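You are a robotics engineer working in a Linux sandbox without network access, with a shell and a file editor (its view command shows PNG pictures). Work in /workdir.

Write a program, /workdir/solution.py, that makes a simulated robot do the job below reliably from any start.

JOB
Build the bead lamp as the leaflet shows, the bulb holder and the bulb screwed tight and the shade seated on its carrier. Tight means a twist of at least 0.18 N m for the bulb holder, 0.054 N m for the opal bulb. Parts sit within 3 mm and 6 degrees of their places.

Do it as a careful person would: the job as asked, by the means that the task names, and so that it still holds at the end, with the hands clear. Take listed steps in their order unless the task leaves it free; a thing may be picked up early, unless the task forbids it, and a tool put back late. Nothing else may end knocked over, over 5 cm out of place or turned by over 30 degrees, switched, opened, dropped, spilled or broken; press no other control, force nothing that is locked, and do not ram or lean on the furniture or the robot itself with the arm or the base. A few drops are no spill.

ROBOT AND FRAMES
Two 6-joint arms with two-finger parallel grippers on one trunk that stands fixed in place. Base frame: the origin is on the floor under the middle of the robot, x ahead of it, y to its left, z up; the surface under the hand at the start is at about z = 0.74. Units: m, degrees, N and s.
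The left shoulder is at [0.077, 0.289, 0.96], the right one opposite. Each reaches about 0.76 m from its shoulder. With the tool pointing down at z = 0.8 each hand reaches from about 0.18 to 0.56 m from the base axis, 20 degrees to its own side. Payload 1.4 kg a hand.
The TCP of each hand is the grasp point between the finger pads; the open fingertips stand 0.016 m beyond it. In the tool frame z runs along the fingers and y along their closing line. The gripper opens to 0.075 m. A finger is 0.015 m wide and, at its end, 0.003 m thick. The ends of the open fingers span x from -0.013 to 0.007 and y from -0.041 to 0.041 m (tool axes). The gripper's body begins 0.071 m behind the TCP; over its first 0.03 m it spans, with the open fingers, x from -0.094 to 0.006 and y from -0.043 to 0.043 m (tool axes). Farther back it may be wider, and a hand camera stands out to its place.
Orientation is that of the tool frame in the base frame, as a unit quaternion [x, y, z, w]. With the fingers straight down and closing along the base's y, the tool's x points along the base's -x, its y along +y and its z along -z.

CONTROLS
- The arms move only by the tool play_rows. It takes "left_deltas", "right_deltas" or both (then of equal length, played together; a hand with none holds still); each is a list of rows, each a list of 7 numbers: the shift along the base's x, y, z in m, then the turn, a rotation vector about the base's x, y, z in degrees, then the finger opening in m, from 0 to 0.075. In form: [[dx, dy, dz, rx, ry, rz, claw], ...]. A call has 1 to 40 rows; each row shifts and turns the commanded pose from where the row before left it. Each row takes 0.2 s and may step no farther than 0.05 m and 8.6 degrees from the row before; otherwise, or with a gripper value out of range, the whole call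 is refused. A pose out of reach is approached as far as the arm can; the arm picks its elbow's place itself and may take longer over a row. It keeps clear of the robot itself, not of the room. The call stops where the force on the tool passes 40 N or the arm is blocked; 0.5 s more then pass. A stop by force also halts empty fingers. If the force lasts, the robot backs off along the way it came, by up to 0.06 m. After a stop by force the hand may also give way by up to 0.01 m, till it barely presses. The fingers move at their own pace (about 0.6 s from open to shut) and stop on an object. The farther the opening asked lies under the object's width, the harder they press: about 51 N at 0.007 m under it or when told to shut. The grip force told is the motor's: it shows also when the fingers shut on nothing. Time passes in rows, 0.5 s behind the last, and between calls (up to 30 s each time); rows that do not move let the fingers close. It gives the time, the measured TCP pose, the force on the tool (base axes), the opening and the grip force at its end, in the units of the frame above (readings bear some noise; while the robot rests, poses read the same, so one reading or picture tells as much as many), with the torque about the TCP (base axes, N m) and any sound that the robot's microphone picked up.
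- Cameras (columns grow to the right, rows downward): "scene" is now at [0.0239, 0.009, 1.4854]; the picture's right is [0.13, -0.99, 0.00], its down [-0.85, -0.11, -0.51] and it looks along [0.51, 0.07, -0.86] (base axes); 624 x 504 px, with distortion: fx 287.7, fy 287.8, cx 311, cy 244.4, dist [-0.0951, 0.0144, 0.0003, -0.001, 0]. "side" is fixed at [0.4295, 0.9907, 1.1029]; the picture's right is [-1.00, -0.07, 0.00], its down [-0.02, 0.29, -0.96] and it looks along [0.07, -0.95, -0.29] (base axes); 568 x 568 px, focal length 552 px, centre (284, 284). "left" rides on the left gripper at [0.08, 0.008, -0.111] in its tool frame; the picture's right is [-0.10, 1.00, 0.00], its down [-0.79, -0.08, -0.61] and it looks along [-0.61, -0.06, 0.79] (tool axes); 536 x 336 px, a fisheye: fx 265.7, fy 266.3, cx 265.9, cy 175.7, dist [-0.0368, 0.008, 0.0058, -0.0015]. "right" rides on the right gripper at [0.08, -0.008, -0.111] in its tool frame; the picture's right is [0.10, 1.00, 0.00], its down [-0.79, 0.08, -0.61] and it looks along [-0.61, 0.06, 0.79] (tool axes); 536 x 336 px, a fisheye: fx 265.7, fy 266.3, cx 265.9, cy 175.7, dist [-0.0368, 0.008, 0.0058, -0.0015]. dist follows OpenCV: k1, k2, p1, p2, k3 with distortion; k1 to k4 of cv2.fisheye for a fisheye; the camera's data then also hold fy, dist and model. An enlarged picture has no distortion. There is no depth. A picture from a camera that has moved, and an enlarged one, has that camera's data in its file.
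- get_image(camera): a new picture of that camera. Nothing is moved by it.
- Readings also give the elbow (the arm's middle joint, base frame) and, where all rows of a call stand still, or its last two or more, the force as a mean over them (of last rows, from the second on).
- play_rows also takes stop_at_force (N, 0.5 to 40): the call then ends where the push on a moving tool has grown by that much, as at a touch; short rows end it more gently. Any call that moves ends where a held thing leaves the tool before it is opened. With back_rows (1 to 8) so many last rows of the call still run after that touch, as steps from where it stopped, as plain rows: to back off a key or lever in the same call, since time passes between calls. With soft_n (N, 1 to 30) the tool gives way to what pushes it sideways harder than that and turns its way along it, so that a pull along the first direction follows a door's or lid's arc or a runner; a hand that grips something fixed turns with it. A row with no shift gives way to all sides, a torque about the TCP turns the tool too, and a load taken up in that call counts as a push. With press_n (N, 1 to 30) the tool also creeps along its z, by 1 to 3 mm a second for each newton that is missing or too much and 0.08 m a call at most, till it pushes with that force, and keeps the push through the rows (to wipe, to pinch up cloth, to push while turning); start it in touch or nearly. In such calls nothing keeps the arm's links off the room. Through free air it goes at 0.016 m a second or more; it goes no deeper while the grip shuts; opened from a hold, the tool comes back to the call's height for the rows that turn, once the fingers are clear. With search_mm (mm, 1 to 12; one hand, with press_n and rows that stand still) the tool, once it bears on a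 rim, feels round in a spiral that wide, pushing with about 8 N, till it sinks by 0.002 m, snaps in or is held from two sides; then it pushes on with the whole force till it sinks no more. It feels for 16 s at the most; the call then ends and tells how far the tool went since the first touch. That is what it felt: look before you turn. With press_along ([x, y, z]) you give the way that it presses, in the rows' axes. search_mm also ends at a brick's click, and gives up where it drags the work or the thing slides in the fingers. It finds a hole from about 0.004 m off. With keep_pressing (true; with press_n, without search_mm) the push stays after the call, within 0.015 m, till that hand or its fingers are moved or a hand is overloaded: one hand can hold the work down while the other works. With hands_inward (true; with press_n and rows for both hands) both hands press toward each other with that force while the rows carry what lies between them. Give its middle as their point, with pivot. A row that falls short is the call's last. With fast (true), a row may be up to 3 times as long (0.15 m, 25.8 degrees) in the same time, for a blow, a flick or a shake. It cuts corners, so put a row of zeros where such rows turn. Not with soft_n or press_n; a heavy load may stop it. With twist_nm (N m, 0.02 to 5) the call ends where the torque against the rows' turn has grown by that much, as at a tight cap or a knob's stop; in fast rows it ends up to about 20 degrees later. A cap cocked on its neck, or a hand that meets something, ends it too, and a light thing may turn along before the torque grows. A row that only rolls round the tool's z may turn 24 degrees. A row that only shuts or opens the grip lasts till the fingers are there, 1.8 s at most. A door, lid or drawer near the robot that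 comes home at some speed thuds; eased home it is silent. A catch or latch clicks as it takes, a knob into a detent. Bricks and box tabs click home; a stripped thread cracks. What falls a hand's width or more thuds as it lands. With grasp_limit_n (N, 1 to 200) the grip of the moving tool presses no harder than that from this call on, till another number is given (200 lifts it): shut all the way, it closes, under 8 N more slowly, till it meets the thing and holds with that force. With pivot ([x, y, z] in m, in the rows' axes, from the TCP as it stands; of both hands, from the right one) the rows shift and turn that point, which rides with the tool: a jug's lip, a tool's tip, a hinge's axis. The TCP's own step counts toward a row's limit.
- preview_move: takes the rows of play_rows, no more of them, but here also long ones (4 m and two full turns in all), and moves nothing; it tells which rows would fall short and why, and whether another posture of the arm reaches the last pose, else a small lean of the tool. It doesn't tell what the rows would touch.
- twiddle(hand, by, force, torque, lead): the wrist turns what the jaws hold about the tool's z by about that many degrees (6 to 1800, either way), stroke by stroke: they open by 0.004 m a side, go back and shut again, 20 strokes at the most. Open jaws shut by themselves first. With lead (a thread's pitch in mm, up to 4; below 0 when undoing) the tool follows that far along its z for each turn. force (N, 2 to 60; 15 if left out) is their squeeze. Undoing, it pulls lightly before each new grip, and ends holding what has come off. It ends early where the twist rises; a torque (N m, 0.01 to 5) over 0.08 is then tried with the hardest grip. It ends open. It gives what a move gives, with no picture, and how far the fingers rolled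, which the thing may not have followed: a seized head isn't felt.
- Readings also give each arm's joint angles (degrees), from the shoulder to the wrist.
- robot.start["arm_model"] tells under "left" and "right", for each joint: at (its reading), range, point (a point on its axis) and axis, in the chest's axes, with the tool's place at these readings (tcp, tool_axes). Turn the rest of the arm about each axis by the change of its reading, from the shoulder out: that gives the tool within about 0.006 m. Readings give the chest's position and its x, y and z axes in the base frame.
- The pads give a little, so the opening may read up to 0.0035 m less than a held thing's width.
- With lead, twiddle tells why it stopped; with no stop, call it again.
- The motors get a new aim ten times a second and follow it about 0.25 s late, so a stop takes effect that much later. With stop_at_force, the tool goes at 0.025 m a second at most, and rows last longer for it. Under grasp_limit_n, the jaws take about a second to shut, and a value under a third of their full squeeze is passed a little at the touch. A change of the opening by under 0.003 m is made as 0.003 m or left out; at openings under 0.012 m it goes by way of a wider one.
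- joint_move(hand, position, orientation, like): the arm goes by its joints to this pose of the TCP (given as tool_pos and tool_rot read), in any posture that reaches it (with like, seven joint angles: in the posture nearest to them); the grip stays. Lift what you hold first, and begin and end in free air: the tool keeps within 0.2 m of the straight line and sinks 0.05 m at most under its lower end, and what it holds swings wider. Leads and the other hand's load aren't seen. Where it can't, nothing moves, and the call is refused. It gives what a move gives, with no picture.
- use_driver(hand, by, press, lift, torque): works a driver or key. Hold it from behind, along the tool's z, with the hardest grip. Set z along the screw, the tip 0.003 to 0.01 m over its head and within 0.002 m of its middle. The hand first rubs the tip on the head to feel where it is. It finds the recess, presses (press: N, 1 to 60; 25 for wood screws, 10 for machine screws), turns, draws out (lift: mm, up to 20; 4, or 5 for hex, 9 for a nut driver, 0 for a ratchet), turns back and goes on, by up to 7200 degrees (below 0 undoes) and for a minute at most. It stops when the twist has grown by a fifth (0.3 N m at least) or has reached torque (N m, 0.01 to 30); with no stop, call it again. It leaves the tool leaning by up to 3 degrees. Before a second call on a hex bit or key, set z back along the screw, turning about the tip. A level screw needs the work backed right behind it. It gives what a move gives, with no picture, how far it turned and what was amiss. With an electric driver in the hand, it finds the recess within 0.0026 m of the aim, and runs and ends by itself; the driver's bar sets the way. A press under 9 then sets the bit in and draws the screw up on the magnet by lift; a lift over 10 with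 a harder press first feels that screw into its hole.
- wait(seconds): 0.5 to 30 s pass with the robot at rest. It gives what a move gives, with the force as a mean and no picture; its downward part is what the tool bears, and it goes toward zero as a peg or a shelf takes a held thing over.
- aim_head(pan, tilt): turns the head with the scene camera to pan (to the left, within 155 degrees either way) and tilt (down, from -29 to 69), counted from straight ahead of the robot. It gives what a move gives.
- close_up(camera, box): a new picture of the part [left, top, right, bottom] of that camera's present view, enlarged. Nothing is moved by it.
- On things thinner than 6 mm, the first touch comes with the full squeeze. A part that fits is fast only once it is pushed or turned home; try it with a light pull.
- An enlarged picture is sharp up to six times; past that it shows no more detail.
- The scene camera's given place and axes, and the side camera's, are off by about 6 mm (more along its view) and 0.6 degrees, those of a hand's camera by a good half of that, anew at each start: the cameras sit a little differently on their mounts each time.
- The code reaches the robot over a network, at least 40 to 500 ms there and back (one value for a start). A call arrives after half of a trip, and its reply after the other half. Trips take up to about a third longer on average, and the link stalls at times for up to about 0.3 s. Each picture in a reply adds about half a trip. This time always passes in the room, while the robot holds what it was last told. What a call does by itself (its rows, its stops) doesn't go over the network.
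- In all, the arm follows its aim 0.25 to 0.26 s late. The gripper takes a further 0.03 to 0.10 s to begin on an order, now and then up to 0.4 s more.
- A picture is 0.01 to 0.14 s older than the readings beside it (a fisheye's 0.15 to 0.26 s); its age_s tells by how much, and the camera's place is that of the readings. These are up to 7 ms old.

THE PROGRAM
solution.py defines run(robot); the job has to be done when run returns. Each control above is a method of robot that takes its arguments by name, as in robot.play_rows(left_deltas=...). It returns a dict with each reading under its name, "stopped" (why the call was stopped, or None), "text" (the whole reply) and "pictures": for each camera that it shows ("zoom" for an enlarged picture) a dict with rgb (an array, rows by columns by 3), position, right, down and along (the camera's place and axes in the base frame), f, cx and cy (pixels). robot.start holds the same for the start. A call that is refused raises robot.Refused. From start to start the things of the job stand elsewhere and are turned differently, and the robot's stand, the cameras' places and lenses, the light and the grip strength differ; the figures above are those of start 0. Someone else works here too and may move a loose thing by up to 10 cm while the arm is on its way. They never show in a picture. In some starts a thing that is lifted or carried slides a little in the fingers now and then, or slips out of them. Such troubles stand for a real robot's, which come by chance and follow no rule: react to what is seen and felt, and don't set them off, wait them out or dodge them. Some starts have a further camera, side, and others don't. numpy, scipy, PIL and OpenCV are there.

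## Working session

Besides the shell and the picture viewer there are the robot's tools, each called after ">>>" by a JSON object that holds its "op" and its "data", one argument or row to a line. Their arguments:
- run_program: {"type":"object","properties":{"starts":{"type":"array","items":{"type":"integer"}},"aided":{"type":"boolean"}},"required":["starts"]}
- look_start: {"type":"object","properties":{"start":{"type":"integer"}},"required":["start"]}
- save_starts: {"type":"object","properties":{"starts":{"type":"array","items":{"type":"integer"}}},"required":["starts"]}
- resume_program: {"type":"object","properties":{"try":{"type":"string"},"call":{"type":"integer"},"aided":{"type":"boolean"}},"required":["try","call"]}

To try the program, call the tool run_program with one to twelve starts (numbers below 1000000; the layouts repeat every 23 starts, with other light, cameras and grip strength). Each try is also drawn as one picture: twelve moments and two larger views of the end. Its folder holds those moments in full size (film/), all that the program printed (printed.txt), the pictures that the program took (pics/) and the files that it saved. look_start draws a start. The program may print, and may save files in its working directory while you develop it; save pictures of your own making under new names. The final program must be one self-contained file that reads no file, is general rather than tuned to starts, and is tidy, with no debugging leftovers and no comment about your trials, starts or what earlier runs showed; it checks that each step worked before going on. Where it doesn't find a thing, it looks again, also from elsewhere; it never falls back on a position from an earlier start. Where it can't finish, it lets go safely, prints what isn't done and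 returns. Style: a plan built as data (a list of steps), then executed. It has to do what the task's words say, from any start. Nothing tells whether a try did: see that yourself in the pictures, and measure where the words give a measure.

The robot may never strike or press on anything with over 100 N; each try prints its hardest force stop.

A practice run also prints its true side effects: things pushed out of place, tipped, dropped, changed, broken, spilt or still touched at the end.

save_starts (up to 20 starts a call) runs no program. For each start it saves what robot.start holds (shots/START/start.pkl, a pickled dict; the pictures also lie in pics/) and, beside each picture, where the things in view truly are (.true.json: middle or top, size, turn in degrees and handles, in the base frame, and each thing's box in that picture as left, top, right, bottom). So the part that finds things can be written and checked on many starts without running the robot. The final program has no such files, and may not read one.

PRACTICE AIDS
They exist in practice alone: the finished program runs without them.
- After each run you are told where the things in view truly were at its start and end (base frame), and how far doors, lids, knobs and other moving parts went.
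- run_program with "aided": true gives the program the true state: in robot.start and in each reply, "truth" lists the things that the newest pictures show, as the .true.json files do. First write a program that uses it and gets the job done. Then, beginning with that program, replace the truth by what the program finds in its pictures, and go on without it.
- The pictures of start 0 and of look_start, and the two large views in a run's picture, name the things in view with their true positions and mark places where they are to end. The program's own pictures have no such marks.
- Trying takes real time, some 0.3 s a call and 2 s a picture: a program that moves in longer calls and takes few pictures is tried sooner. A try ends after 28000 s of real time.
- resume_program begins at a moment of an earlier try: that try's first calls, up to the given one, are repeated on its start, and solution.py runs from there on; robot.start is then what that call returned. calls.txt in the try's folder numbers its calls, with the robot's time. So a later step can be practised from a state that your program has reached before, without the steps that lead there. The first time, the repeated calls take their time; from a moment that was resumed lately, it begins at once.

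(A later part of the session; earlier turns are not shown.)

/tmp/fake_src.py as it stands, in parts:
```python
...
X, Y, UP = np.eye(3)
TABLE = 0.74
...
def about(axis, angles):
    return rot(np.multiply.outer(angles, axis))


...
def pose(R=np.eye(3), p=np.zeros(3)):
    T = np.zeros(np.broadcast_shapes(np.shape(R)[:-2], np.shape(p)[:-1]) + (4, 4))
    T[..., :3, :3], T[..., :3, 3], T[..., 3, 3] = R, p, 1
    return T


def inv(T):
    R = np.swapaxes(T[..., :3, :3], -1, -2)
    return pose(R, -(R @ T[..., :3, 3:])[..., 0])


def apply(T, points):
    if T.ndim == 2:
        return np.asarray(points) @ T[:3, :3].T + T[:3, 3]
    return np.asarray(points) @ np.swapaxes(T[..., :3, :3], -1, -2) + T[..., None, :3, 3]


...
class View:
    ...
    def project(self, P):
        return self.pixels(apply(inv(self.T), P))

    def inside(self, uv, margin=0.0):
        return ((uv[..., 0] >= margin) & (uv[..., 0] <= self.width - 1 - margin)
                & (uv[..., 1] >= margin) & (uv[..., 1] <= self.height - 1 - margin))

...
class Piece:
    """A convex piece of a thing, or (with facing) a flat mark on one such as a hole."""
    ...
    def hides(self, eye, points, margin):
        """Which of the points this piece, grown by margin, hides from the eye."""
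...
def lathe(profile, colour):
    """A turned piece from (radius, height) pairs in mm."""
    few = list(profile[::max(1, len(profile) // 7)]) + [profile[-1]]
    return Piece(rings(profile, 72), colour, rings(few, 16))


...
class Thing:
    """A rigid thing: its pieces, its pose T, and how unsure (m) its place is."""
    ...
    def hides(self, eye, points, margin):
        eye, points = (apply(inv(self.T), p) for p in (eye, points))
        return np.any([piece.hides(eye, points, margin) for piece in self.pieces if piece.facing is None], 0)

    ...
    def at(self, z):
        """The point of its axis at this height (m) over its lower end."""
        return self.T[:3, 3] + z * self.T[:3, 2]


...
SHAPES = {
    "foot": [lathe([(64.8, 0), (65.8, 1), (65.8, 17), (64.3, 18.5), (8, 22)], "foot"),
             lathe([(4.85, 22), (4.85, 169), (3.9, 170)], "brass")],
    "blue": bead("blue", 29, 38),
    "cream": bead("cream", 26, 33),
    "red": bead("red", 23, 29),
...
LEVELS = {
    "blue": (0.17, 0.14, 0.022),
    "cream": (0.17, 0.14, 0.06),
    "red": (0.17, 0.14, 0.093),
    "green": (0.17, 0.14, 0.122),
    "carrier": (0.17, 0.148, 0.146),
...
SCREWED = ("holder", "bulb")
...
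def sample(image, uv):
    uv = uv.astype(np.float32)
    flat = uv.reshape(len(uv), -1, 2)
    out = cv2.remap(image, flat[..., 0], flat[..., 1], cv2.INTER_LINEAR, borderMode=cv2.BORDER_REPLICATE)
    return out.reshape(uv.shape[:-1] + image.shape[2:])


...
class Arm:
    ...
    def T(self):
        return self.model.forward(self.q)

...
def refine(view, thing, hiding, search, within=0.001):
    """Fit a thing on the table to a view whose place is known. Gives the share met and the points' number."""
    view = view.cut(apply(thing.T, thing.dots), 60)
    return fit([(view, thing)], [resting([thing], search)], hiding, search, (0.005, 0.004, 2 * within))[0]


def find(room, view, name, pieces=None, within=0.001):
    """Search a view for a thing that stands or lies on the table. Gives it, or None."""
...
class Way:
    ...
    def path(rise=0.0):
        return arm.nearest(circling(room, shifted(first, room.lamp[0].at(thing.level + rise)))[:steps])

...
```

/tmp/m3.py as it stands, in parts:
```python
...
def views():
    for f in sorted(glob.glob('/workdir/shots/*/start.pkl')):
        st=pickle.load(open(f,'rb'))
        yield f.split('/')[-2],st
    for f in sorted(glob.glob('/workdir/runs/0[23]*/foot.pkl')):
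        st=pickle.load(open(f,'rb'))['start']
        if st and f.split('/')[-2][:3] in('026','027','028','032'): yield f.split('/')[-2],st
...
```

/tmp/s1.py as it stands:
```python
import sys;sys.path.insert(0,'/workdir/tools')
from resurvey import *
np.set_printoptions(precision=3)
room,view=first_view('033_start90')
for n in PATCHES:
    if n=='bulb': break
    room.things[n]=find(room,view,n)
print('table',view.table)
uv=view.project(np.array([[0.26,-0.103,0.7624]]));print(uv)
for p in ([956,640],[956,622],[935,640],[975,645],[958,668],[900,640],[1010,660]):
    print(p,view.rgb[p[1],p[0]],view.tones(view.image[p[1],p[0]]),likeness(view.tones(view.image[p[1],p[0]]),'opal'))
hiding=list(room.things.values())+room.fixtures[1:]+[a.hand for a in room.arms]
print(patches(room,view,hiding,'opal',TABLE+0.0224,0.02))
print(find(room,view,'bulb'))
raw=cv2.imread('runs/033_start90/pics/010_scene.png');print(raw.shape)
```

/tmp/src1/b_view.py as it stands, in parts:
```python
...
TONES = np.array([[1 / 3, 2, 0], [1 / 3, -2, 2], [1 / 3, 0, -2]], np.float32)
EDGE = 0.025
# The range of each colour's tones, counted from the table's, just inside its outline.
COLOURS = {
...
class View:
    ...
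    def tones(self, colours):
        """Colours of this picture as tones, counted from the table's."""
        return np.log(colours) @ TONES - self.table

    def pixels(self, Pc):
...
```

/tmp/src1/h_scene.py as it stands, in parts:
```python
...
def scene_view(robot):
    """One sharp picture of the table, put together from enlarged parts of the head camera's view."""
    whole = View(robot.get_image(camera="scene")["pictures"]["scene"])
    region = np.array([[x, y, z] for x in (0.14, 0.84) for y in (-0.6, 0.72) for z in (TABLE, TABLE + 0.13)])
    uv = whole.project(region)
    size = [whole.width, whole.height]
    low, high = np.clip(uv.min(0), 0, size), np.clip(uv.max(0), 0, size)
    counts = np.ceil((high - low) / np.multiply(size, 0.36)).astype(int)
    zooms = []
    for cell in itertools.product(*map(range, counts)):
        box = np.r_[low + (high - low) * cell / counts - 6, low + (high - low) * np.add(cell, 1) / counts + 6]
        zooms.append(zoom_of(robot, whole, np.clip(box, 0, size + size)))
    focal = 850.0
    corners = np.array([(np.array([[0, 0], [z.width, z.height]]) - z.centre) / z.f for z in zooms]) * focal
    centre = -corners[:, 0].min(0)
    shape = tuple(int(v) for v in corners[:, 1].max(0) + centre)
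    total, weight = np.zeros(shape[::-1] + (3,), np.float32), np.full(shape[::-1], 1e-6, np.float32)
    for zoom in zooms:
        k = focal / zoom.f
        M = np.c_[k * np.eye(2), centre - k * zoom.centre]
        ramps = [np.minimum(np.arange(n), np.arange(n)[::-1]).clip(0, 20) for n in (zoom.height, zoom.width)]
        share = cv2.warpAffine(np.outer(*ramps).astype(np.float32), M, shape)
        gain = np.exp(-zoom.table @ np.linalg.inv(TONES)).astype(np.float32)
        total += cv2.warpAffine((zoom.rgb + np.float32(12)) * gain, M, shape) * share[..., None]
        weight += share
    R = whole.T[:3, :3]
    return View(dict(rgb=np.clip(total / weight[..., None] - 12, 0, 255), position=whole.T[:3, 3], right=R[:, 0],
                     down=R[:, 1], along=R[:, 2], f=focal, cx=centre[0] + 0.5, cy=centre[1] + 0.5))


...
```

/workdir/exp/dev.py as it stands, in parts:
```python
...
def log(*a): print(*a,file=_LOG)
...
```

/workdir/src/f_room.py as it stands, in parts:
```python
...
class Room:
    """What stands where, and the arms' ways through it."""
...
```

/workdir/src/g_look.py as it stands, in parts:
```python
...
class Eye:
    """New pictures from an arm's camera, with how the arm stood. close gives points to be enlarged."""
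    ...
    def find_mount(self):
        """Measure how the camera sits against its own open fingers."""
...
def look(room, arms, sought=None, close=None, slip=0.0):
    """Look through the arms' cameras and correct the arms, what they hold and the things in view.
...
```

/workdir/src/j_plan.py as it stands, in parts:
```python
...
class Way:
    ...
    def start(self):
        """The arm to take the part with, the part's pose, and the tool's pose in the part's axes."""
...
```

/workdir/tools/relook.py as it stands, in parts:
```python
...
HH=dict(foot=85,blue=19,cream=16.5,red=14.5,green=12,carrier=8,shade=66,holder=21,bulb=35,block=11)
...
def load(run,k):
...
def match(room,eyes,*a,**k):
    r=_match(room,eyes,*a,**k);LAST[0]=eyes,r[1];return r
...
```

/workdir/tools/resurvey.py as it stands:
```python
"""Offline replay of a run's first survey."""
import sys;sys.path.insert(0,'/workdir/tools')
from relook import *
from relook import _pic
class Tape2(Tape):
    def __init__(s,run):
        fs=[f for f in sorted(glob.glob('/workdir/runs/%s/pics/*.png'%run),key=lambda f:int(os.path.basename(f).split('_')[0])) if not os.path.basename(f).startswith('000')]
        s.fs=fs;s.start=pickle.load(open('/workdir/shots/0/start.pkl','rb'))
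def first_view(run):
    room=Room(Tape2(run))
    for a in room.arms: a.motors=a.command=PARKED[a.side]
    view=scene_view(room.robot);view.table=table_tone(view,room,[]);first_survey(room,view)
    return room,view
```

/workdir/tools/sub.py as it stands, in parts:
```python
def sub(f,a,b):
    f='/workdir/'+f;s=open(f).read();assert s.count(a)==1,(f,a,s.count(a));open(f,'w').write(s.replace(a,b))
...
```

View /workdir/view/a.png

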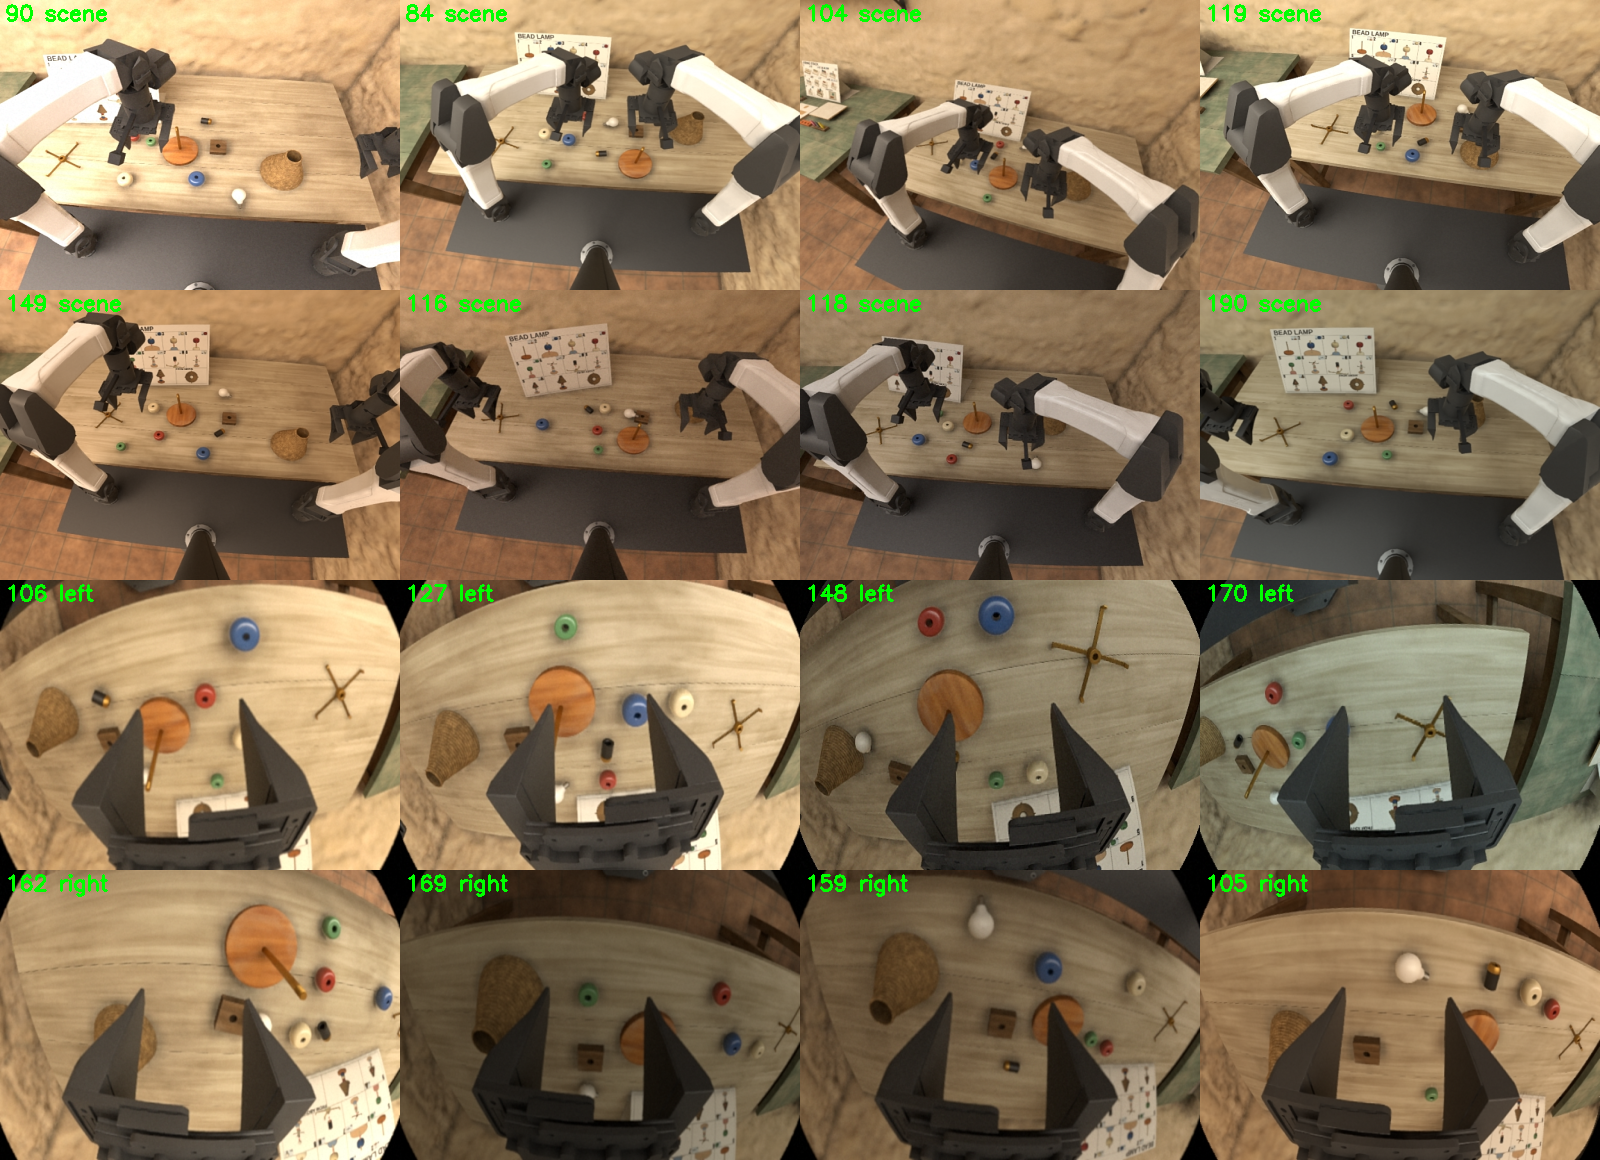

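```bash
cd /workdir; d=runs/033_start90; sed -n '786,810p;822,841p' $d/log.txt | grep -vE '^ +(#|miss)' | cut -c1-260
```

```text
SURVEY 5 front 0.198 {'shade': [0.416, -0.378, 0.806, 0], 'blue': [0.277, -0.077, 0.781, 0], 'red': [0.277, -0.077, 0.848, 0], 'green': [0.277, -0.077, 0.874, 0], 'block': [0.461, -0.03, 0.751, 0], 'cream': [0.277, -0.077, 0.817, 0], 'carrier': [0.277, -0.077,
>> search_lamp  
>> seen_on_lamp   bulb
look100 r [-0.4, -0.9, 1.4, 0.2, -0.1, -0.1] red92 hol86 foo100 gre90 car92 sha94 bul28 blo85 cre88  {'foo': [0.4, 0.3, 1.2]} 1.6s | bul off [-0.2, 0.3] lev 194.4 tilt 0.0 ERR [2443.3, -569.2, 951.8] tilt 70 yaw -76.0/-120.0 ft 0
>> seen_on_lamp   bulb
look101 l [0.8, -0.9, 0.4, -0.0, -0.0, 0.0] red100 hol67 foo100 gre93 car90 sha91 bul37 blo100 cre94  {'foo': [-0.9, 2.1, 0.4]} 1.8s | bul off [-0.1, -0.0] lev 195.6 tilt 0.0 ERR [2443.8, -570.8, 952.6] tilt 70 yaw -76.0/-120.0 ft 0
>> search_table  
look102 r [0.4, -0.4, 0.1, -0.1, -0.1, -0.0] blo100 car99 hol97  {'foo': [0.1, -0.8, -0.9]} 0.1s | hol off [0.1, -0.1] lev 162.1 tilt 0.7 ERR [-0.1, -0.2, 0.1] tilt 0 yaw 72.0/-120.0 ft 0
>> take  left bulb  
look103 l [-0.5, -0.7, 0.2, 0.0, -0.1, -0.1] blo93 bul29 foo98   0.7s | hol off [-0.0, 0.0] lev 162.0 tilt 0.0 ERR [-0.0, -0.0, -0.0] tilt 0 yaw 72.0/-120.0 ft 0
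TROUBLE t=913 the bulb is not where it was @ screw>thread>hover>fetch>take
>> search_lamp  
>> seen_on_lamp   bulb
look104 r [0.1, 0.3, 1.4, 0.2, -0.1, 0.0] red100 hol68 bul38 foo100 gre81 car93 sha87 blo85 blu71 cre95   1.7s | bul off [-0.1, 0.2] lev 195.1 tilt 0.0 ERR [2443.7, -569.4, 952.8] tilt 70 yaw -76.0/-120.0 ft 0
>> seen_on_lamp   bulb
look105 l [0.5, -0.2, 0.3, -0.1, 0.0, 0.0] red100 hol73 bul53 foo100 gre93 car92 sha98 blo100 cre93  {'foo': [-0.8, 1.0, 0.5]} 1.5s | bul off [-0.0, 0.0] lev 195.3 tilt 0.0 ERR [2444.0, -570.4, 952.5] tilt 70 yaw -76.0/-120.0 ft 0
look106 r [0.6, -0.5, 1.0, 0.0, -0.1, 0.0] red89 hol41 bul20 foo97 gre96 car94 sha87 blo99 blu72 cre100   0.7s | bul off [-0.0, 0.1] lev 195.3 tilt 0.0 ERR [2444.0, -570.0, 952.8] tilt 70 yaw -76.0/-120.0 ft 0
look107 r [-0.1, -0.1, 0.5, 0.0, 0.0, 0.0] red89 hol59 bul23 foo96 gre96 car94 sha87 blo100 blu79 cre100   1.1s | bul off [0.1, 0.0] lev 195.3 tilt 0.0 ERR [2444.3, -570.0, 952.4] tilt 70 yaw -76.0/-120.0 ft 0
TROUBLE t=960 the bulb doesn't show on the lamp @ screw>see_screwed
```

```bash
cd /workdir; cat > /tmp/sl.py <<'EOF'
import re,glob,collections,numpy as np
S=collections.defaultdict(list)
for f in sorted(g for a in ('026','027','028','029','030','032','033') for g in glob.glob('/workdir/runs/%s_*/log.txt'%a)):
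    name=None
    for l in open(f):
        if l.startswith('>> seen_on_lamp'): name=l.split()[-1]
        elif name and l.startswith('look'):
            m=re.search(r' %s(\d+)'%name[:3],l);S[name].append((int(m[1]) if m else -1,f.split('/')[-2][:3]+'_'+f.split('start')[-1].split('/')[0],l.split()[0]));name=None
for n,v in S.items(): print(n,len(v),np.median([x[0] for x in v]),sorted(v)[:9])
EOF
python3 /tmp/sl.py; grep -nE '^(look|TROUBLE|>>)' runs/033_start88/log.txt | sed -n '20,44p' | cut -c1-250
```

```text
blue 57 65.0 [(47, '033_88', 'look20'), (51, '032_75', 'look20'), (51, '033_90', 'look18'), (52, '026_25', 'look29'), (52, '026_36', 'look18'), (53, '027_19', 'look19'), (53, '032_66', 'look18'), (53, '032_80', 'look13'), (53, '033_73', 'look18')]
cream 55 92.0 [(70, '026_36', 'look26'), (73, '027_11', 'look26'), (74, '027_15', 'look22'), (80, '027_17', 'look17'), (81, '028_46', 'look26'), (82, '033_86', 'look16'), (85, '027_12', 'look28'), (85, '032_82', 'look26'), (86, '027_16', 'look27')]
red 55 96.0 [(83, '026_36', 'look61'), (87, '026_25', 'look52'), (90, '033_86', 'look44'), (93, '033_88', 'look40'), (94, '027_19', 'look35'), (94, '027_22', 'look32'), (94, '028_49', 'look31'), (94, '032_72', 'look32'), (94, '032_80', 'look29')]
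green 54 96.0 [(70, '026_25', 'look60'), (75, '026_10', 'look45'), (80, '026_30', 'look39'), (80, '026_44', 'look37'), (82, '026_3', 'look39'), (84, '026_1', 'look37'), (90, '027_20', 'look55'), (94, '026_4', 'look57'), (94, '027_17', 'look35')]
carrier 54 85.0 [(75, '026_4', 'look69'), (76, '027_22', 'look58'), (80, '026_10', 'look56'), (81, '033_91', 'look53'), (82, '028_50', 'look63'), (82, '028_52', 'look50'), (82, '028_55', 'look49'), (82, '032_80', 'look51'), (83, '026_3', 'look49')]
holder 54 80.0 [(51, '026_3', 'look57'), (53, '026_4', 'look77'), (54, '026_44', 'look78'), (56, '026_10', 'look72'), (60, '026_1', 'look54'), (64, '026_25', 'look80'), (66, '033_91', 'look65'), (69, '027_12', 'look61'), (70, '026_30', 'look55')]
bulb 58 92.0 [(27, '026_10', 'look91'), (28, '033_90', 'look100'), (37, '033_90', 'look101'), (38, '033_90', 'look104'), (53, '033_90', 'look105'), (79, '026_3', 'look75'), (83, '032_78', 'look85'), (84, '026_44', 'look100'), (84, '032_74', 'look68')]
shade 55 87.0 [(77, '028_48', 'look114'), (80, '027_19', 'look102'), (80, '028_49', 'look104'), (80, '030_59', 'look62'), (81, '026_44', 'look118'), (81, '032_77', 'look146'), (82, '027_17', 'look96'), (82, '028_50', 'look115'), (82, '032_72', 'look103')]
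84:look11 l [1.1, 0.5, -0.2, -0.1, -0.2, 0.2] blo100 bul60 foo95 sha98  {'foo': [3.0, -1.5, 0.0]} 0.2s 
87:>> take  right blue  
92:look12 r [0.4, -2.0, 0.2, 0.2, 0.3, 0.2] red94 cre68 gre96 foo95 car17 blu68  {'blu': [-0.2, -1.3, -0.0]} 0.5s | foo off [0.0, 0.0] lev 0.0 tilt 0.0 ERR [0.0, 0.0, 0.0] tilt 0 yaw -19.0/-19.0 ft 0
95:look13 r [-0.2, 0.4, -0.2, 0.1, 0.0, 0.0] red100 cre47 gre92 foo97 car14 blu94  {'cre': [0.2, 1.4, 0.0]} 0.4s | foo off [0.0, 0.0] lev 0.0 tilt 0.0 ERR [0.0, 0.0, 0.0] tilt 0 yaw -19.0/-19.0 ft 0
105:look14 r [-0.8, -0.5, 0.1, -0.3, 0.2, 0.1] red92 cre75 gre96 car62 blu77 grip [-1.2, 0.6, -0.8, -0.5, 1.4, 0.3] {'car': [-0.7, 4.0, 0.1]} 0.4s 
108:>> call_watcher  right 
111:look15 r [0.1, -1.4, 0.1, -0.1, 0.1, -0.1] l [-0.2, -1.2, 0.6, 0.3, -0.2, 0.2] red83 cre77 gre87 hol97 sha95 blo100 foo93 blu96 bul77 grip [-1.4, -0.0, 1.7, 0.2, -1.4, -0.1]  1.1s | blu off [1.5, -0.2] lev 194.7 tilt 1.3 ERR [0.2, -0.5, 0.7] tilt
114:look16 r [0.5, -0.1, 0.1, 0.0, -0.0, -0.0] l [0.0, -0.5, -0.2, 0.0, 0.0, 0.0] cre75 gre83 hol89 sha95 blo98 foo95 blu91 bul78 grip [-0.1, 0.1, -0.1, -0.1, -0.2, 0.1]  0.5s | blu off [1.0, -0.3] lev 184.3 tilt 0.7 ERR [-0.1, -0.5, 0.2] tilt 1 yaw 
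115:>> enter  
116:>> align     
121:look17 r [-0.3, 0.3, -0.2, -0.0, 0.0, 0.2] l [0.3, -0.2, -0.4, 0.0, 0.0, -0.0] cre73 gre84 hol89 sha96 blo95 foo95 blu92 bul76 grip [-0.0, 0.1, 0.0, 0.1, -0.1, -0.1]  0.5s | blu off [-0.3, 1.1] lev 173.5 tilt 0.2 ERR [-0.2, 0.0, 0.3] tilt 0 yaw 1
130:look18 r [0.1, 0.1, -0.1, 0.0, 0.0, 0.0] l [-0.0, 0.1, -0.0, -0.0, 0.0, 0.0] cre64 gre100 hol97 sha96 blo96 foo96 blu93 bul76 grip [0.0, -0.0, -0.1, -0.0, -0.1, -0.0]  0.5s | blu off [-0.3, -0.0] lev 172.7 tilt 0.1 ERR [-0.3, 0.0, 0.5] tilt 0 yaw
133:look19 r [0.0, -0.3, -0.1, -0.1, 0.0, 0.0] l [0.0, -0.1, -0.2, 0.0, 0.0, 0.0] gre100 hol94 sha98 blo97 foo95 blu93 bul72 grip [0.2, -0.1, -0.2, 0.0, 0.0, -0.0]  0.4s | blu off [-0.2, 0.2] lev 161.2 tilt 0.1 ERR [-0.2, 0.2, 0.1] tilt 0 yaw 141.0/-
136:>> lower  right
142:>> seen_on_lamp   blue
143:look20 r [-0.4, 0.7, -0.9, 0.1, -0.1, -0.0] red80 blo95 foo90 car17 blu47 bul72   1.1s | blu off [0.2, 0.2] lev 22.1 tilt 0.0 ERR [1.1, 1.4, 0.5] tilt 0 yaw 141.0/-19.0 ft 0
144:TROUBLE t=178 the blue doesn't show on the lamp @ thread
145:>> recover 
146:>> free_hand  right
147:>> free_hand  left
152:>> search_lamp  
155:>> seen_on_lamp   blue
156:look21 l [1.7, 1.3, -1.1, 0.1, -0.0, 0.2] red88 hol97 sha96 blo100 foo79 bul70 blu53  {'foo': [1.1, 1.9, 0.5]} 0.8s | blu off [0.1, -0.0] lev 22.5 tilt 0.3 ERR [0.2, 0.0, 0.4] tilt 0 yaw 141.0/-19.0 ft 0
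159:>> take  left cream  
162:look22 l [0.1, -0.5, -0.0, -0.4, 0.1, -0.0] red100 gre100 cre100 car94  {'cre': [-1.3, -2.4, -0.0], 'car': [0.7, -1.3, 0.0]} 0.2s | blu off [-0.0, 0.0] lev 22.0 tilt 0.0 ERR [0.0, -0.0, 0.0] tilt 0 yaw 141.0/-19.0 ft 0
```

```bash
cd /workdir; cat > /tmp/ghost.py <<'EOF'
import sys;sys.path.insert(0,'/workdir/tools')
from relook import *
import collections
ORDER=['foot','blue','cream','red','green','carrier','holder','bulb']
S=collections.defaultdict(list)
for f in sorted(glob.glob('/workdir/runs/%s_*/log.txt'%sys.argv[1])):
    run=f.split('/')[-2];name=None;jobs=[]
    for l in open(f):
        if l.startswith('>> seen_on_lamp'): name=l.split()[-1]
        elif l.startswith('>> call_watcher'): name='w'
        elif name and l.startswith('look'):
            jobs.append((name,int(l.split()[0][4:])));name=None
    for name,k in jobs:
        try: room,arms,args,tr=load(run,k)
        except Exception as e: continue
        if name=='w':
            if arms[0].held.name!='blue': continue
            g='blue';room.things['held']=room.things['blue'];args=[None]+args[1:]
        elif name in ORDER[:-1]: g=ORDER[ORDER.index(name)+1]
        else: continue
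        meet,leave,seat=LEVELS[g];level=leave if g in SCREWED else seat
        t=Thing(g,SHAPES[g],pose(p=room.lamp[0].at(level)));t.doubt=0.004;room.things[g]=t;room.lamp.append(t)
        r=look(room,arms,t,args[1])
        S[g].append((round(r.get(t,-1),2),run[-2:],k))
for g,v in S.items(): print(g,len(v),sorted(v)[::-1][:5])
EOF
(timeout 550 python3 /tmp/ghost.py 032 > /tmp/g1.txt 2>&1 &); timeout 550 python3 /tmp/ghost.py 033; sleep 10; cat /tmp/g1.txt; rm -f view/a.png; COLS=4 python3 tools/relook.py 033_start88:20,21 032_start75:20 033_start90:18 032_start66:18 033_start91:65
```

```text
blue 12 [(0.19, '86', 4), (0.12, '85', 14), (0.1, '83', 14), (0.09, '87', 14), (0.08, '89', 14)]
cream 13 [(0.23, '77', 13), (0.2, '84', 9), (0.17, '88', 20), (0.17, '85', 18), (0.17, '73', 18)]
red 12 [(0.35, '87', 26), (0.3, '77', 21), (0.27, '91', 27), (0.26, '90', 27), (0.26, '89', 26)]
green 12 [(0.87, '77', 29), (0.83, '91', 37), (0.67, '83', 36), (0.65, '90', 41), (0.48, '87', 34)]
carrier 12 [(0.06, '77', 37), (0.05, '91', 45), (0.05, '86', 52), (0.05, '85', 43), (0.03, '88', 48)]
holder 12 [(0.21, '89', 52), (0.19, '88', 56), (0.19, '83', 55), (0.16, '84', 41), (0.16, '79', 49)]
bulb 12 [(np.float64(0.61), '88', 76), (np.float64(0.55), '90', 89), (0.44, '83', 63), (0.28, '84', 54), (np.float64(0.28), '79', 69)]
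033_start88 20 blu 0.47 moved [ 0.3  0.6  0.1 -0.   0.   0. ] err [1.1 1.4 0.5] tilt 0.0/0 1.1s
033_start88 21 blu 0.53 moved [ 0.5  1.1  0.9 -0.1  0.3 -1.2] err [0.2 0.  0.4] tilt 0.3/0 0.8s
032_start75 20 blu 0.51 moved [-0.5 -0.3 -0.  -0.  -0.  -0. ] err [ 1.7 -0.6 -0.8] tilt 0.0/0 1.4s
033_start90 18 blu 0.51 moved [-0.2  0.3 -0.1 -0.  -0.  -0. ] err [0.6 1.  0.1] tilt 0.0/0 0.7s
032_start66 18 blu 0.53 moved [ 0.2  0.6  1.   0.2 -0.7  0.3] err [-0.3 -1.   1. ] tilt 0.7/0 1.4s
033_start91 65 hol 0.66 moved [ 0.3 -0.4 -0.6  0.5  0.2  6.7] err [ 0.1 -0.3 -0.6] tilt 0.6/0 1.8s
```

View /workdir/view/a.png

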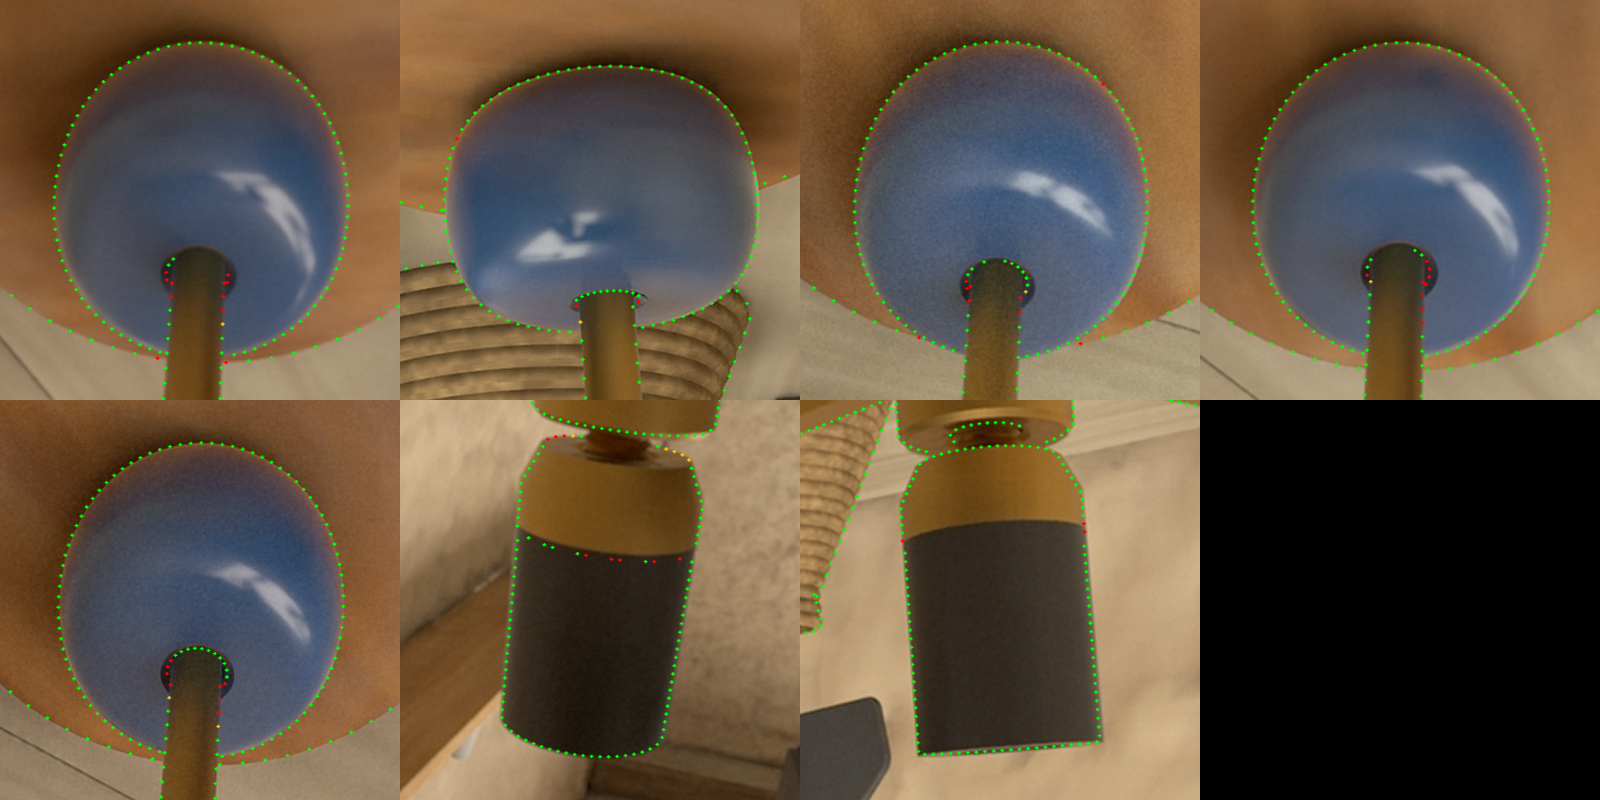

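```bash
cd /workdir; python3 -c "
import json;d=json.load(open('shots/100/pics/000_left.true.json'));print(type(d), (d if isinstance(d,list) else d.get('things'))[:2] if not isinstance(d,dict) or 'things' in d else list(d.items())[:2])"; cat > /tmp/hs.py <<'EOF'
import sys;sys.path.insert(0,'/workdir/tools')
from relook import *
NAMES={'weighted lamp foot':'foot','blue lamp bead':'blue','cream lamp bead':'cream','red lamp bead':'red','green lamp bead':'green','brass shade carrier':'carrier','coiled rope shade':'shade','bulb holder':'holder','opal bulb':'bulb','drilled bulb block':'block'}
class Rob:
    def __init__(s,st): s.start=st
    def get_image(s,camera): return s.start
def truth(s):
    tr={}
    for f in glob.glob('/workdir/shots/%d/pics/*.true.json'%s):
        d=json.load(open(f))
        for t in d if isinstance(d,list) else d['things']:
            if t['name'] in NAMES: tr[NAMES[t['name']]]=t
    return tr
def setup(s):
    room=Room(Rob(pickle.load(open('/workdir/shots/%d/start.pkl'%s,'rb'))));tr=truth(s)
    Ts,room.front,fx=pickle.load(open('/workdir/shots/layout%d.pkl'%(s%23),'rb'))
    room.fixtures+=[Thing('leaflet',[Piece(p,None)],T) for p,T in fx]
    for n,t in tr.items():
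        if n not in('bulb','holder'):
            room.things[n]=Thing(n,SHAPES[n],pose(about(UP,math.radians(t['yaw'])),np.r_[t['centre'][:2],TABLE]));room.things[n].doubt=0.001
    return room,tr
if __name__=='__main__':
  out=[]
  for s in range(int(sys.argv[1]),int(sys.argv[2])):
    room,tr=setup(s)
    for arm in room.arms:
        eye=Eye(room,arm);eye.find_mount();sh=match(room,[eye])[0]
        if sum(v>0.7 for v in sh.values())<2: continue
        view=eye.views[0];keep=dict(room.things)
        for n in ('bulb','holder','cream','carrier'):
            if n not in tr: continue
            for absent in (0,1):
                room.things=dict(keep);room.things.pop(n,None)
                for m in ('bulb','holder','cream','carrier'):
                    if m in tr and m not in room.things and (m!=n or absent):
                        r=dict(bulb=42,holder=28,cream=32,carrier=16)[m]
                        room.things['x'+m]=Thing('x',[lathe([(r,0),(r,46)],None)],pose(p=np.r_[tr[m]['centre'][:2],TABLE]))
                t=find(room,view,n)
                c=np.array(tr[n]['centre']);vis=view.inside(view.project(c[None]),25)[0] and not any(h.hides(view.T[:3,3],c[None],0.006)[0] for h in [arm.hand]+[v for k,v in keep.items() if k!=n])
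                if t is None:
                    if vis and not absent: out.append((n,'miss',0,0,s,arm.side,np.linalg.norm(c-view.T[:3,3])))
                    continue
                share,count=refine(view,t,list(room.things.values())+[arm.hand],0.002)
                out.append((n,'true' if np.linalg.norm(t.at(HH[n]/1e3)-c)<0.02 else 'false',share,count,s,arm.side,np.linalg.norm(t.centre-view.T[:3,3])))
                if out[-1][1]=='false': break
        room.things=keep
  pickle.dump(out,open('/tmp/hs_%s.pkl'%sys.argv[1],'wb'))
EOF
cat > /tmp/hs2.py <<'EOF'
import pickle,glob,numpy as np
out=[x for f in glob.glob('/tmp/hs_*.pkl') for x in pickle.load(open(f,'rb'))]
for n in ('bulb','holder','cream','carrier'):
    for k in ('true','false','miss'):
        v=[x for x in out if x[0]==n and x[1]==k];v.sort(key=lambda x:x[2]*(1 if k=='true' else -1))
        print(n,k,len(v),' '.join('%.2f/%d(%d%s %.2f)'%(x[2],x[3],x[4],x[5][0],x[6]) for x in v[:12]))
EOF
(timeout 560 python3 /tmp/hs.py 100 130 > /tmp/h1.txt 2>&1 &); time timeout 560 python3 /tmp/hs.py 130 160; sleep 20; cat /tmp/h1.txt /tmp/g1.txt; python3 /tmp/hs2.py
```

```text
<class 'dict'> [{'name': 'weighted lamp foot', 'centre': [0.513, 0.0, 0.825], 'size': [0.132, 0.132, 0.17], 'yaw': 76.0, 'tilt': 0, 'foot_top_z': [0.74, 0.91], 'box': [44, 194, 120, 296]}, {'name': 'blue lamp bead', 'centre': [0.51, 0.248, 0.759], 'size': [0.058, 0.058, 0.038], 'yaw': -88.0, 'tilt': 0, 'foot_top_z': [0.74, 0.778]}]
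blue 15 [(0.24, '78', 10), (0.1, '66', 14), (0.09, '79', 13), (0.09, '73', 14), (0.08, '75', 15)]
cream 12 [(0.33, '75', 20), (0.33, '66', 18), (0.27, '77', 13), (0.23, '76', 22), (0.21, '79', 53)]
red 12 [(0.55, '65', 27), (0.34, '66', 26), (0.3, '78', 24), (0.29, '75', 33), (0.25, '76', 33)]
green 12 [(0.87, '65', 35), (0.84, '72', 32), (0.72, '78', 32), (0.5, '75', 41), (0.47, '77', 31)]
carrier 12 [(0.05, '77', 39), (0.05, '75', 49), (0.04, '78', 40), (0.04, '76', 54), (0.03, '80', 37)]
holder 12 [(0.2, '79', 88), (0.16, '78', 49), (0.15, '72', 48), (0.14, '66', 51), (0.13, '80', 51)]
bulb 12 [(np.float64(0.32), '72', 56), (0.32, '66', 72), (0.3, '75', 72), (0.27, '77', 56), (np.float64(0.25), '79', 103)]
bulb true 32 1.00/21(102r 0.45) 1.00/29(105r 0.35) 1.00/22(105l 0.46) 1.00/27(112r 0.37) 1.00/20(112l 0.49) 1.00/30(113r 0.32) 1.00/25(113l 0.46) 1.00/17(116l 0.66) 1.00/28(118r 0.35) 1.00/21(118l 0.53) 1.00/24(120r 0.42) 1.00/25(125r 0.38)
bulb false 91 1.00/13(100r 0.67) 1.00/16(100l 0.66) 1.00/17(101l 0.46) 1.00/25(102l 0.37) 1.00/14(103l 0.57) 1.00/11(104l 0.88) 1.00/17(105r 0.42) 1.00/15(106r 0.76) 1.00/21(106l 0.49) 1.00/21(107l 0.37) 1.00/15(108r 0.53) 1.00/15(108l 0.54)
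bulb miss 6 0.00/0(114l 0.51) 0.00/0(115l 0.63) 0.00/0(124r 0.62) 0.00/0(134l 0.56) 0.00/0(144l 0.75) 0.00/0(157l 0.58)
holder true 71 1.00/20(100l 1.00) 1.00/10(102l 0.50) 1.00/21(103r 0.53) 1.00/21(103l 0.47) 1.00/22(104l 0.45) 1.00/25(105r 0.39) 1.00/25(105l 0.41) 1.00/24(106r 0.42) 1.00/24(106l 0.48) 1.00/24(107r 0.40) 1.00/28(107l 0.36) 1.00/25(108r 0.42)
holder false 33 1.00/15(101l 0.50) 1.00/18(102r 0.53) 1.00/9(102l 0.39) 1.00/16(104r 0.38) 1.00/11(107r 0.49) 1.00/10(107l 0.58) 1.00/12(115r 0.48) 1.00/10(115l 0.69) 1.00/17(118r 0.73) 1.00/12(124r 0.62) 1.00/12(126r 0.81) 1.00/16(127r 0.41)
holder miss 17 0.00/0(101r 0.39) 0.00/0(109r 0.47) 0.00/0(113r 0.53) 0.00/0(116r 0.55) 0.00/0(116l 0.54) 0.00/0(121l 0.54) 0.00/0(124l 0.48) 0.00/0(125l 0.45) 0.00/0(128r 0.45) 0.00/0(128l 0.37) 0.00/0(139r 0.52) 0.00/0(139l 0.54)
cream true 39 1.00/26(100l 0.46) 1.00/27(105r 0.46) 1.00/29(105l 0.40) 1.00/22(107r 0.59) 1.00/31(108r 0.37) 1.00/24(109r 0.51) 1.00/26(109l 0.48) 1.00/30(111l 0.40) 1.00/26(113r 0.48) 1.00/35(113l 0.32) 1.00/28(115r 0.42) 1.00/31(115l 0.38)
cream false 86 1.00/12(103r 0.51) 1.00/15(103l 0.54) 1.00/17(105r 0.74) 1.00/14(105l 0.57) 1.00/21(106r 0.70) 1.00/25(106l 0.48) 1.00/15(107l 0.36) 1.00/17(108l 0.52) 1.00/9(109l 0.51) 1.00/21(110l 0.58) 1.00/22(114r 0.36) 1.00/22(114l 0.51)
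cream miss 13 0.00/0(100r 0.72) 0.00/0(119l 0.42) 0.00/0(120l 0.40) 0.00/0(122l 0.43) 0.00/0(134r 0.52) 0.00/0(138r 0.41) 0.00/0(138l 0.37) 0.00/0(139l 0.59) 0.00/0(142l 0.45) 0.00/0(144l 0.47) 0.00/0(146l 0.51) 0.00/0(150r 0.61)
carrier true 16 1.00/87(102l 0.48) 1.00/87(107l 0.48) 1.00/84(108l 0.44) 1.00/87(113l 0.47) 1.00/100(115l 0.40) 1.00/85(118l 0.50) 1.00/97(125l 0.41) 1.00/101(130l 0.41) 1.00/84(133l 0.51) 1.00/97(137l 0.42) 1.00/90(138l 0.44) 1.00/90(140l 0.46)
carrier false 0 
carrier miss 70 0.00/0(101r 0.77) 0.00/0(101l 0.56) 0.00/0(102r 0.66) 0.00/0(103l 0.46) 0.00/0(104r 0.77) 0.00/0(104l 0.55) 0.00/0(105r 0.73) 0.00/0(105l 0.57) 0.00/0(106r 0.79) 0.00/0(106l 0.53) 0.00/0(109r 0.71) 0.00/0(109l 0.39)
real	8m37.028s
user	8m20.936s
sys	0m3.657s
```

```bash
cd /workdir; grep -l '>> search_table' runs/*/log.txt | tr '\n' ' '; cat > /tmp/edit2.py <<'EOF'
import sys;sys.path.insert(0,'/workdir/tools')
from sub import *
sub('src/b_view.py','''        """Colours of this picture as tones, counted from the table's."""
        return np.log(colours) @ TONES - self.table
''','''        """Colours of this picture as tones, counted from the table's. What overexposure cuts off is made up to white."""
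        logs = np.log(colours) - (self.table + WHITE) @ UNTONES
        logs += ((colours - 248) / 12).clip(0, 1) * (logs.max(-1, keepdims=True) - logs)
        return logs @ TONES + WHITE
''')
sub('src/b_view.py','EDGE = 0.025\n','UNTONES, WHITE = np.linalg.inv(TONES), np.float32([0, -0.08, -0.2])\nEDGE = 0.025\n')
sub('src/h_scene.py','np.exp(-zoom.table @ np.linalg.inv(TONES))','np.exp(-zoom.table @ UNTONES)')
EOF
python3 /tmp/edit2.py; python3 /tmp/s1.py; cat > /tmp/s2.py <<'EOF'
import sys;sys.path.insert(0,'/workdir/tools')
from resurvey import *
np.set_printoptions(precision=2)
for run in ('033_start90','033_start84','033_start85','033_start91','032_start74'):
    room,view=first_view(run)
    L=room.fixtures[1];P=L.pieces[0].points;print(run,room.front,L.T[:2,3],P[:,1].min(),P[:,1].max())
    c=apply(L.T,np.array([[0.03+0.005*i,P[:,1].mean()+0.005*j,0.05+0.01*i] for i in range(10) for j in range(-20,20)]))
    t=view.tones(sample(view.image,view.project(c)));print('  paper',np.median(t,0))
EOF
python3 /tmp/s2.py; SRC=/tmp/keep/src_031 python3 /tmp/s2.py
```

```text
runs/033_start90/log.txt table [5.343 0.332 0.519]
[[957.106 640.231]]
[956, 640] [255 255 255] [ 0.392 -0.08  -0.2  ] 1.0
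[956, 622] [255 255 245] [ 0.36 -0.08 -0.2 ] 1.0
[935, 640] [255 255 253] [ 0.383 -0.08  -0.2  ] 1.0
[975, 645] [255 255 226] [ 0.277 -0.08  -0.2  ] 1.0
[958, 668] [255 255 228] [ 0.294 -0.08  -0.2  ] 1.0
[900, 640] [235 196 151] [-0.033  0.015 -0.022] 1.0
[1010, 660] [230 192 146] [-0.056  0.017 -0.   ] 1.0
[[ 0.26  -0.104  0.   ]
 [ 0.348  0.068  0.   ]
 [ 0.292  0.282  0.   ]
 [ 0.682 -0.6    0.   ]
 [ 0.576 -0.6    0.   ]]
<relook.Thing object at 0x7f093e9a6690>
(504, 624, 3)
033_start90 0.19800000000000006 [0.56 0.02] 0.17756283192401814 0.629485366361079
  paper [ 0.39 -0.08 -0.2 ]
033_start84 0.21800000000000008 [ 0.66 -0.06] 0.06829382887782513 0.5223836904727693
  paper [ 0.37 -0.08 -0.21]
033_start85 0.2600000000000001 [ 0.6  -0.15] 0.2554170968302642 0.7047546434927198
  paper [ 0.37 -0.12 -0.26]
033_start91 0.2500000000000001 [0.72 0.  ] 0.13200000000000067 0.5700000000000011
  paper [ 0.34 -0.11 -0.26]
032_start74 0.2640000000000001 [0.71 0.  ] 0.08400000000000064 0.530000000000001
  paper [ 0.34 -0.12 -0.26]
033_start90 0.19800000000000006 [0.57 0.03] 0.16756995579257886 0.7293462938518268
  paper [ 0.24 -0.33 -0.52]
033_start84 0.21800000000000008 [ 0.66 -0.06] 0.06829731510753505 0.5225545157285548
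  paper [ 0.33 -0.23 -0.26]
033_start85 0.2600000000000001 [ 0.6  -0.15] 0.2554171489931417 0.7052337010088846
  paper [ 0.37 -0.13 -0.26]
033_start91 0.2500000000000001 [0.72 0.  ] 0.13200000000000067 0.5700000000000011
  paper [ 0.34 -0.11 -0.26]
032_start74 0.2640000000000001 [0.71 0.  ] 0.08400000000000064 0.530000000000001
  paper [ 0.34 -0.12 -0.26]
```

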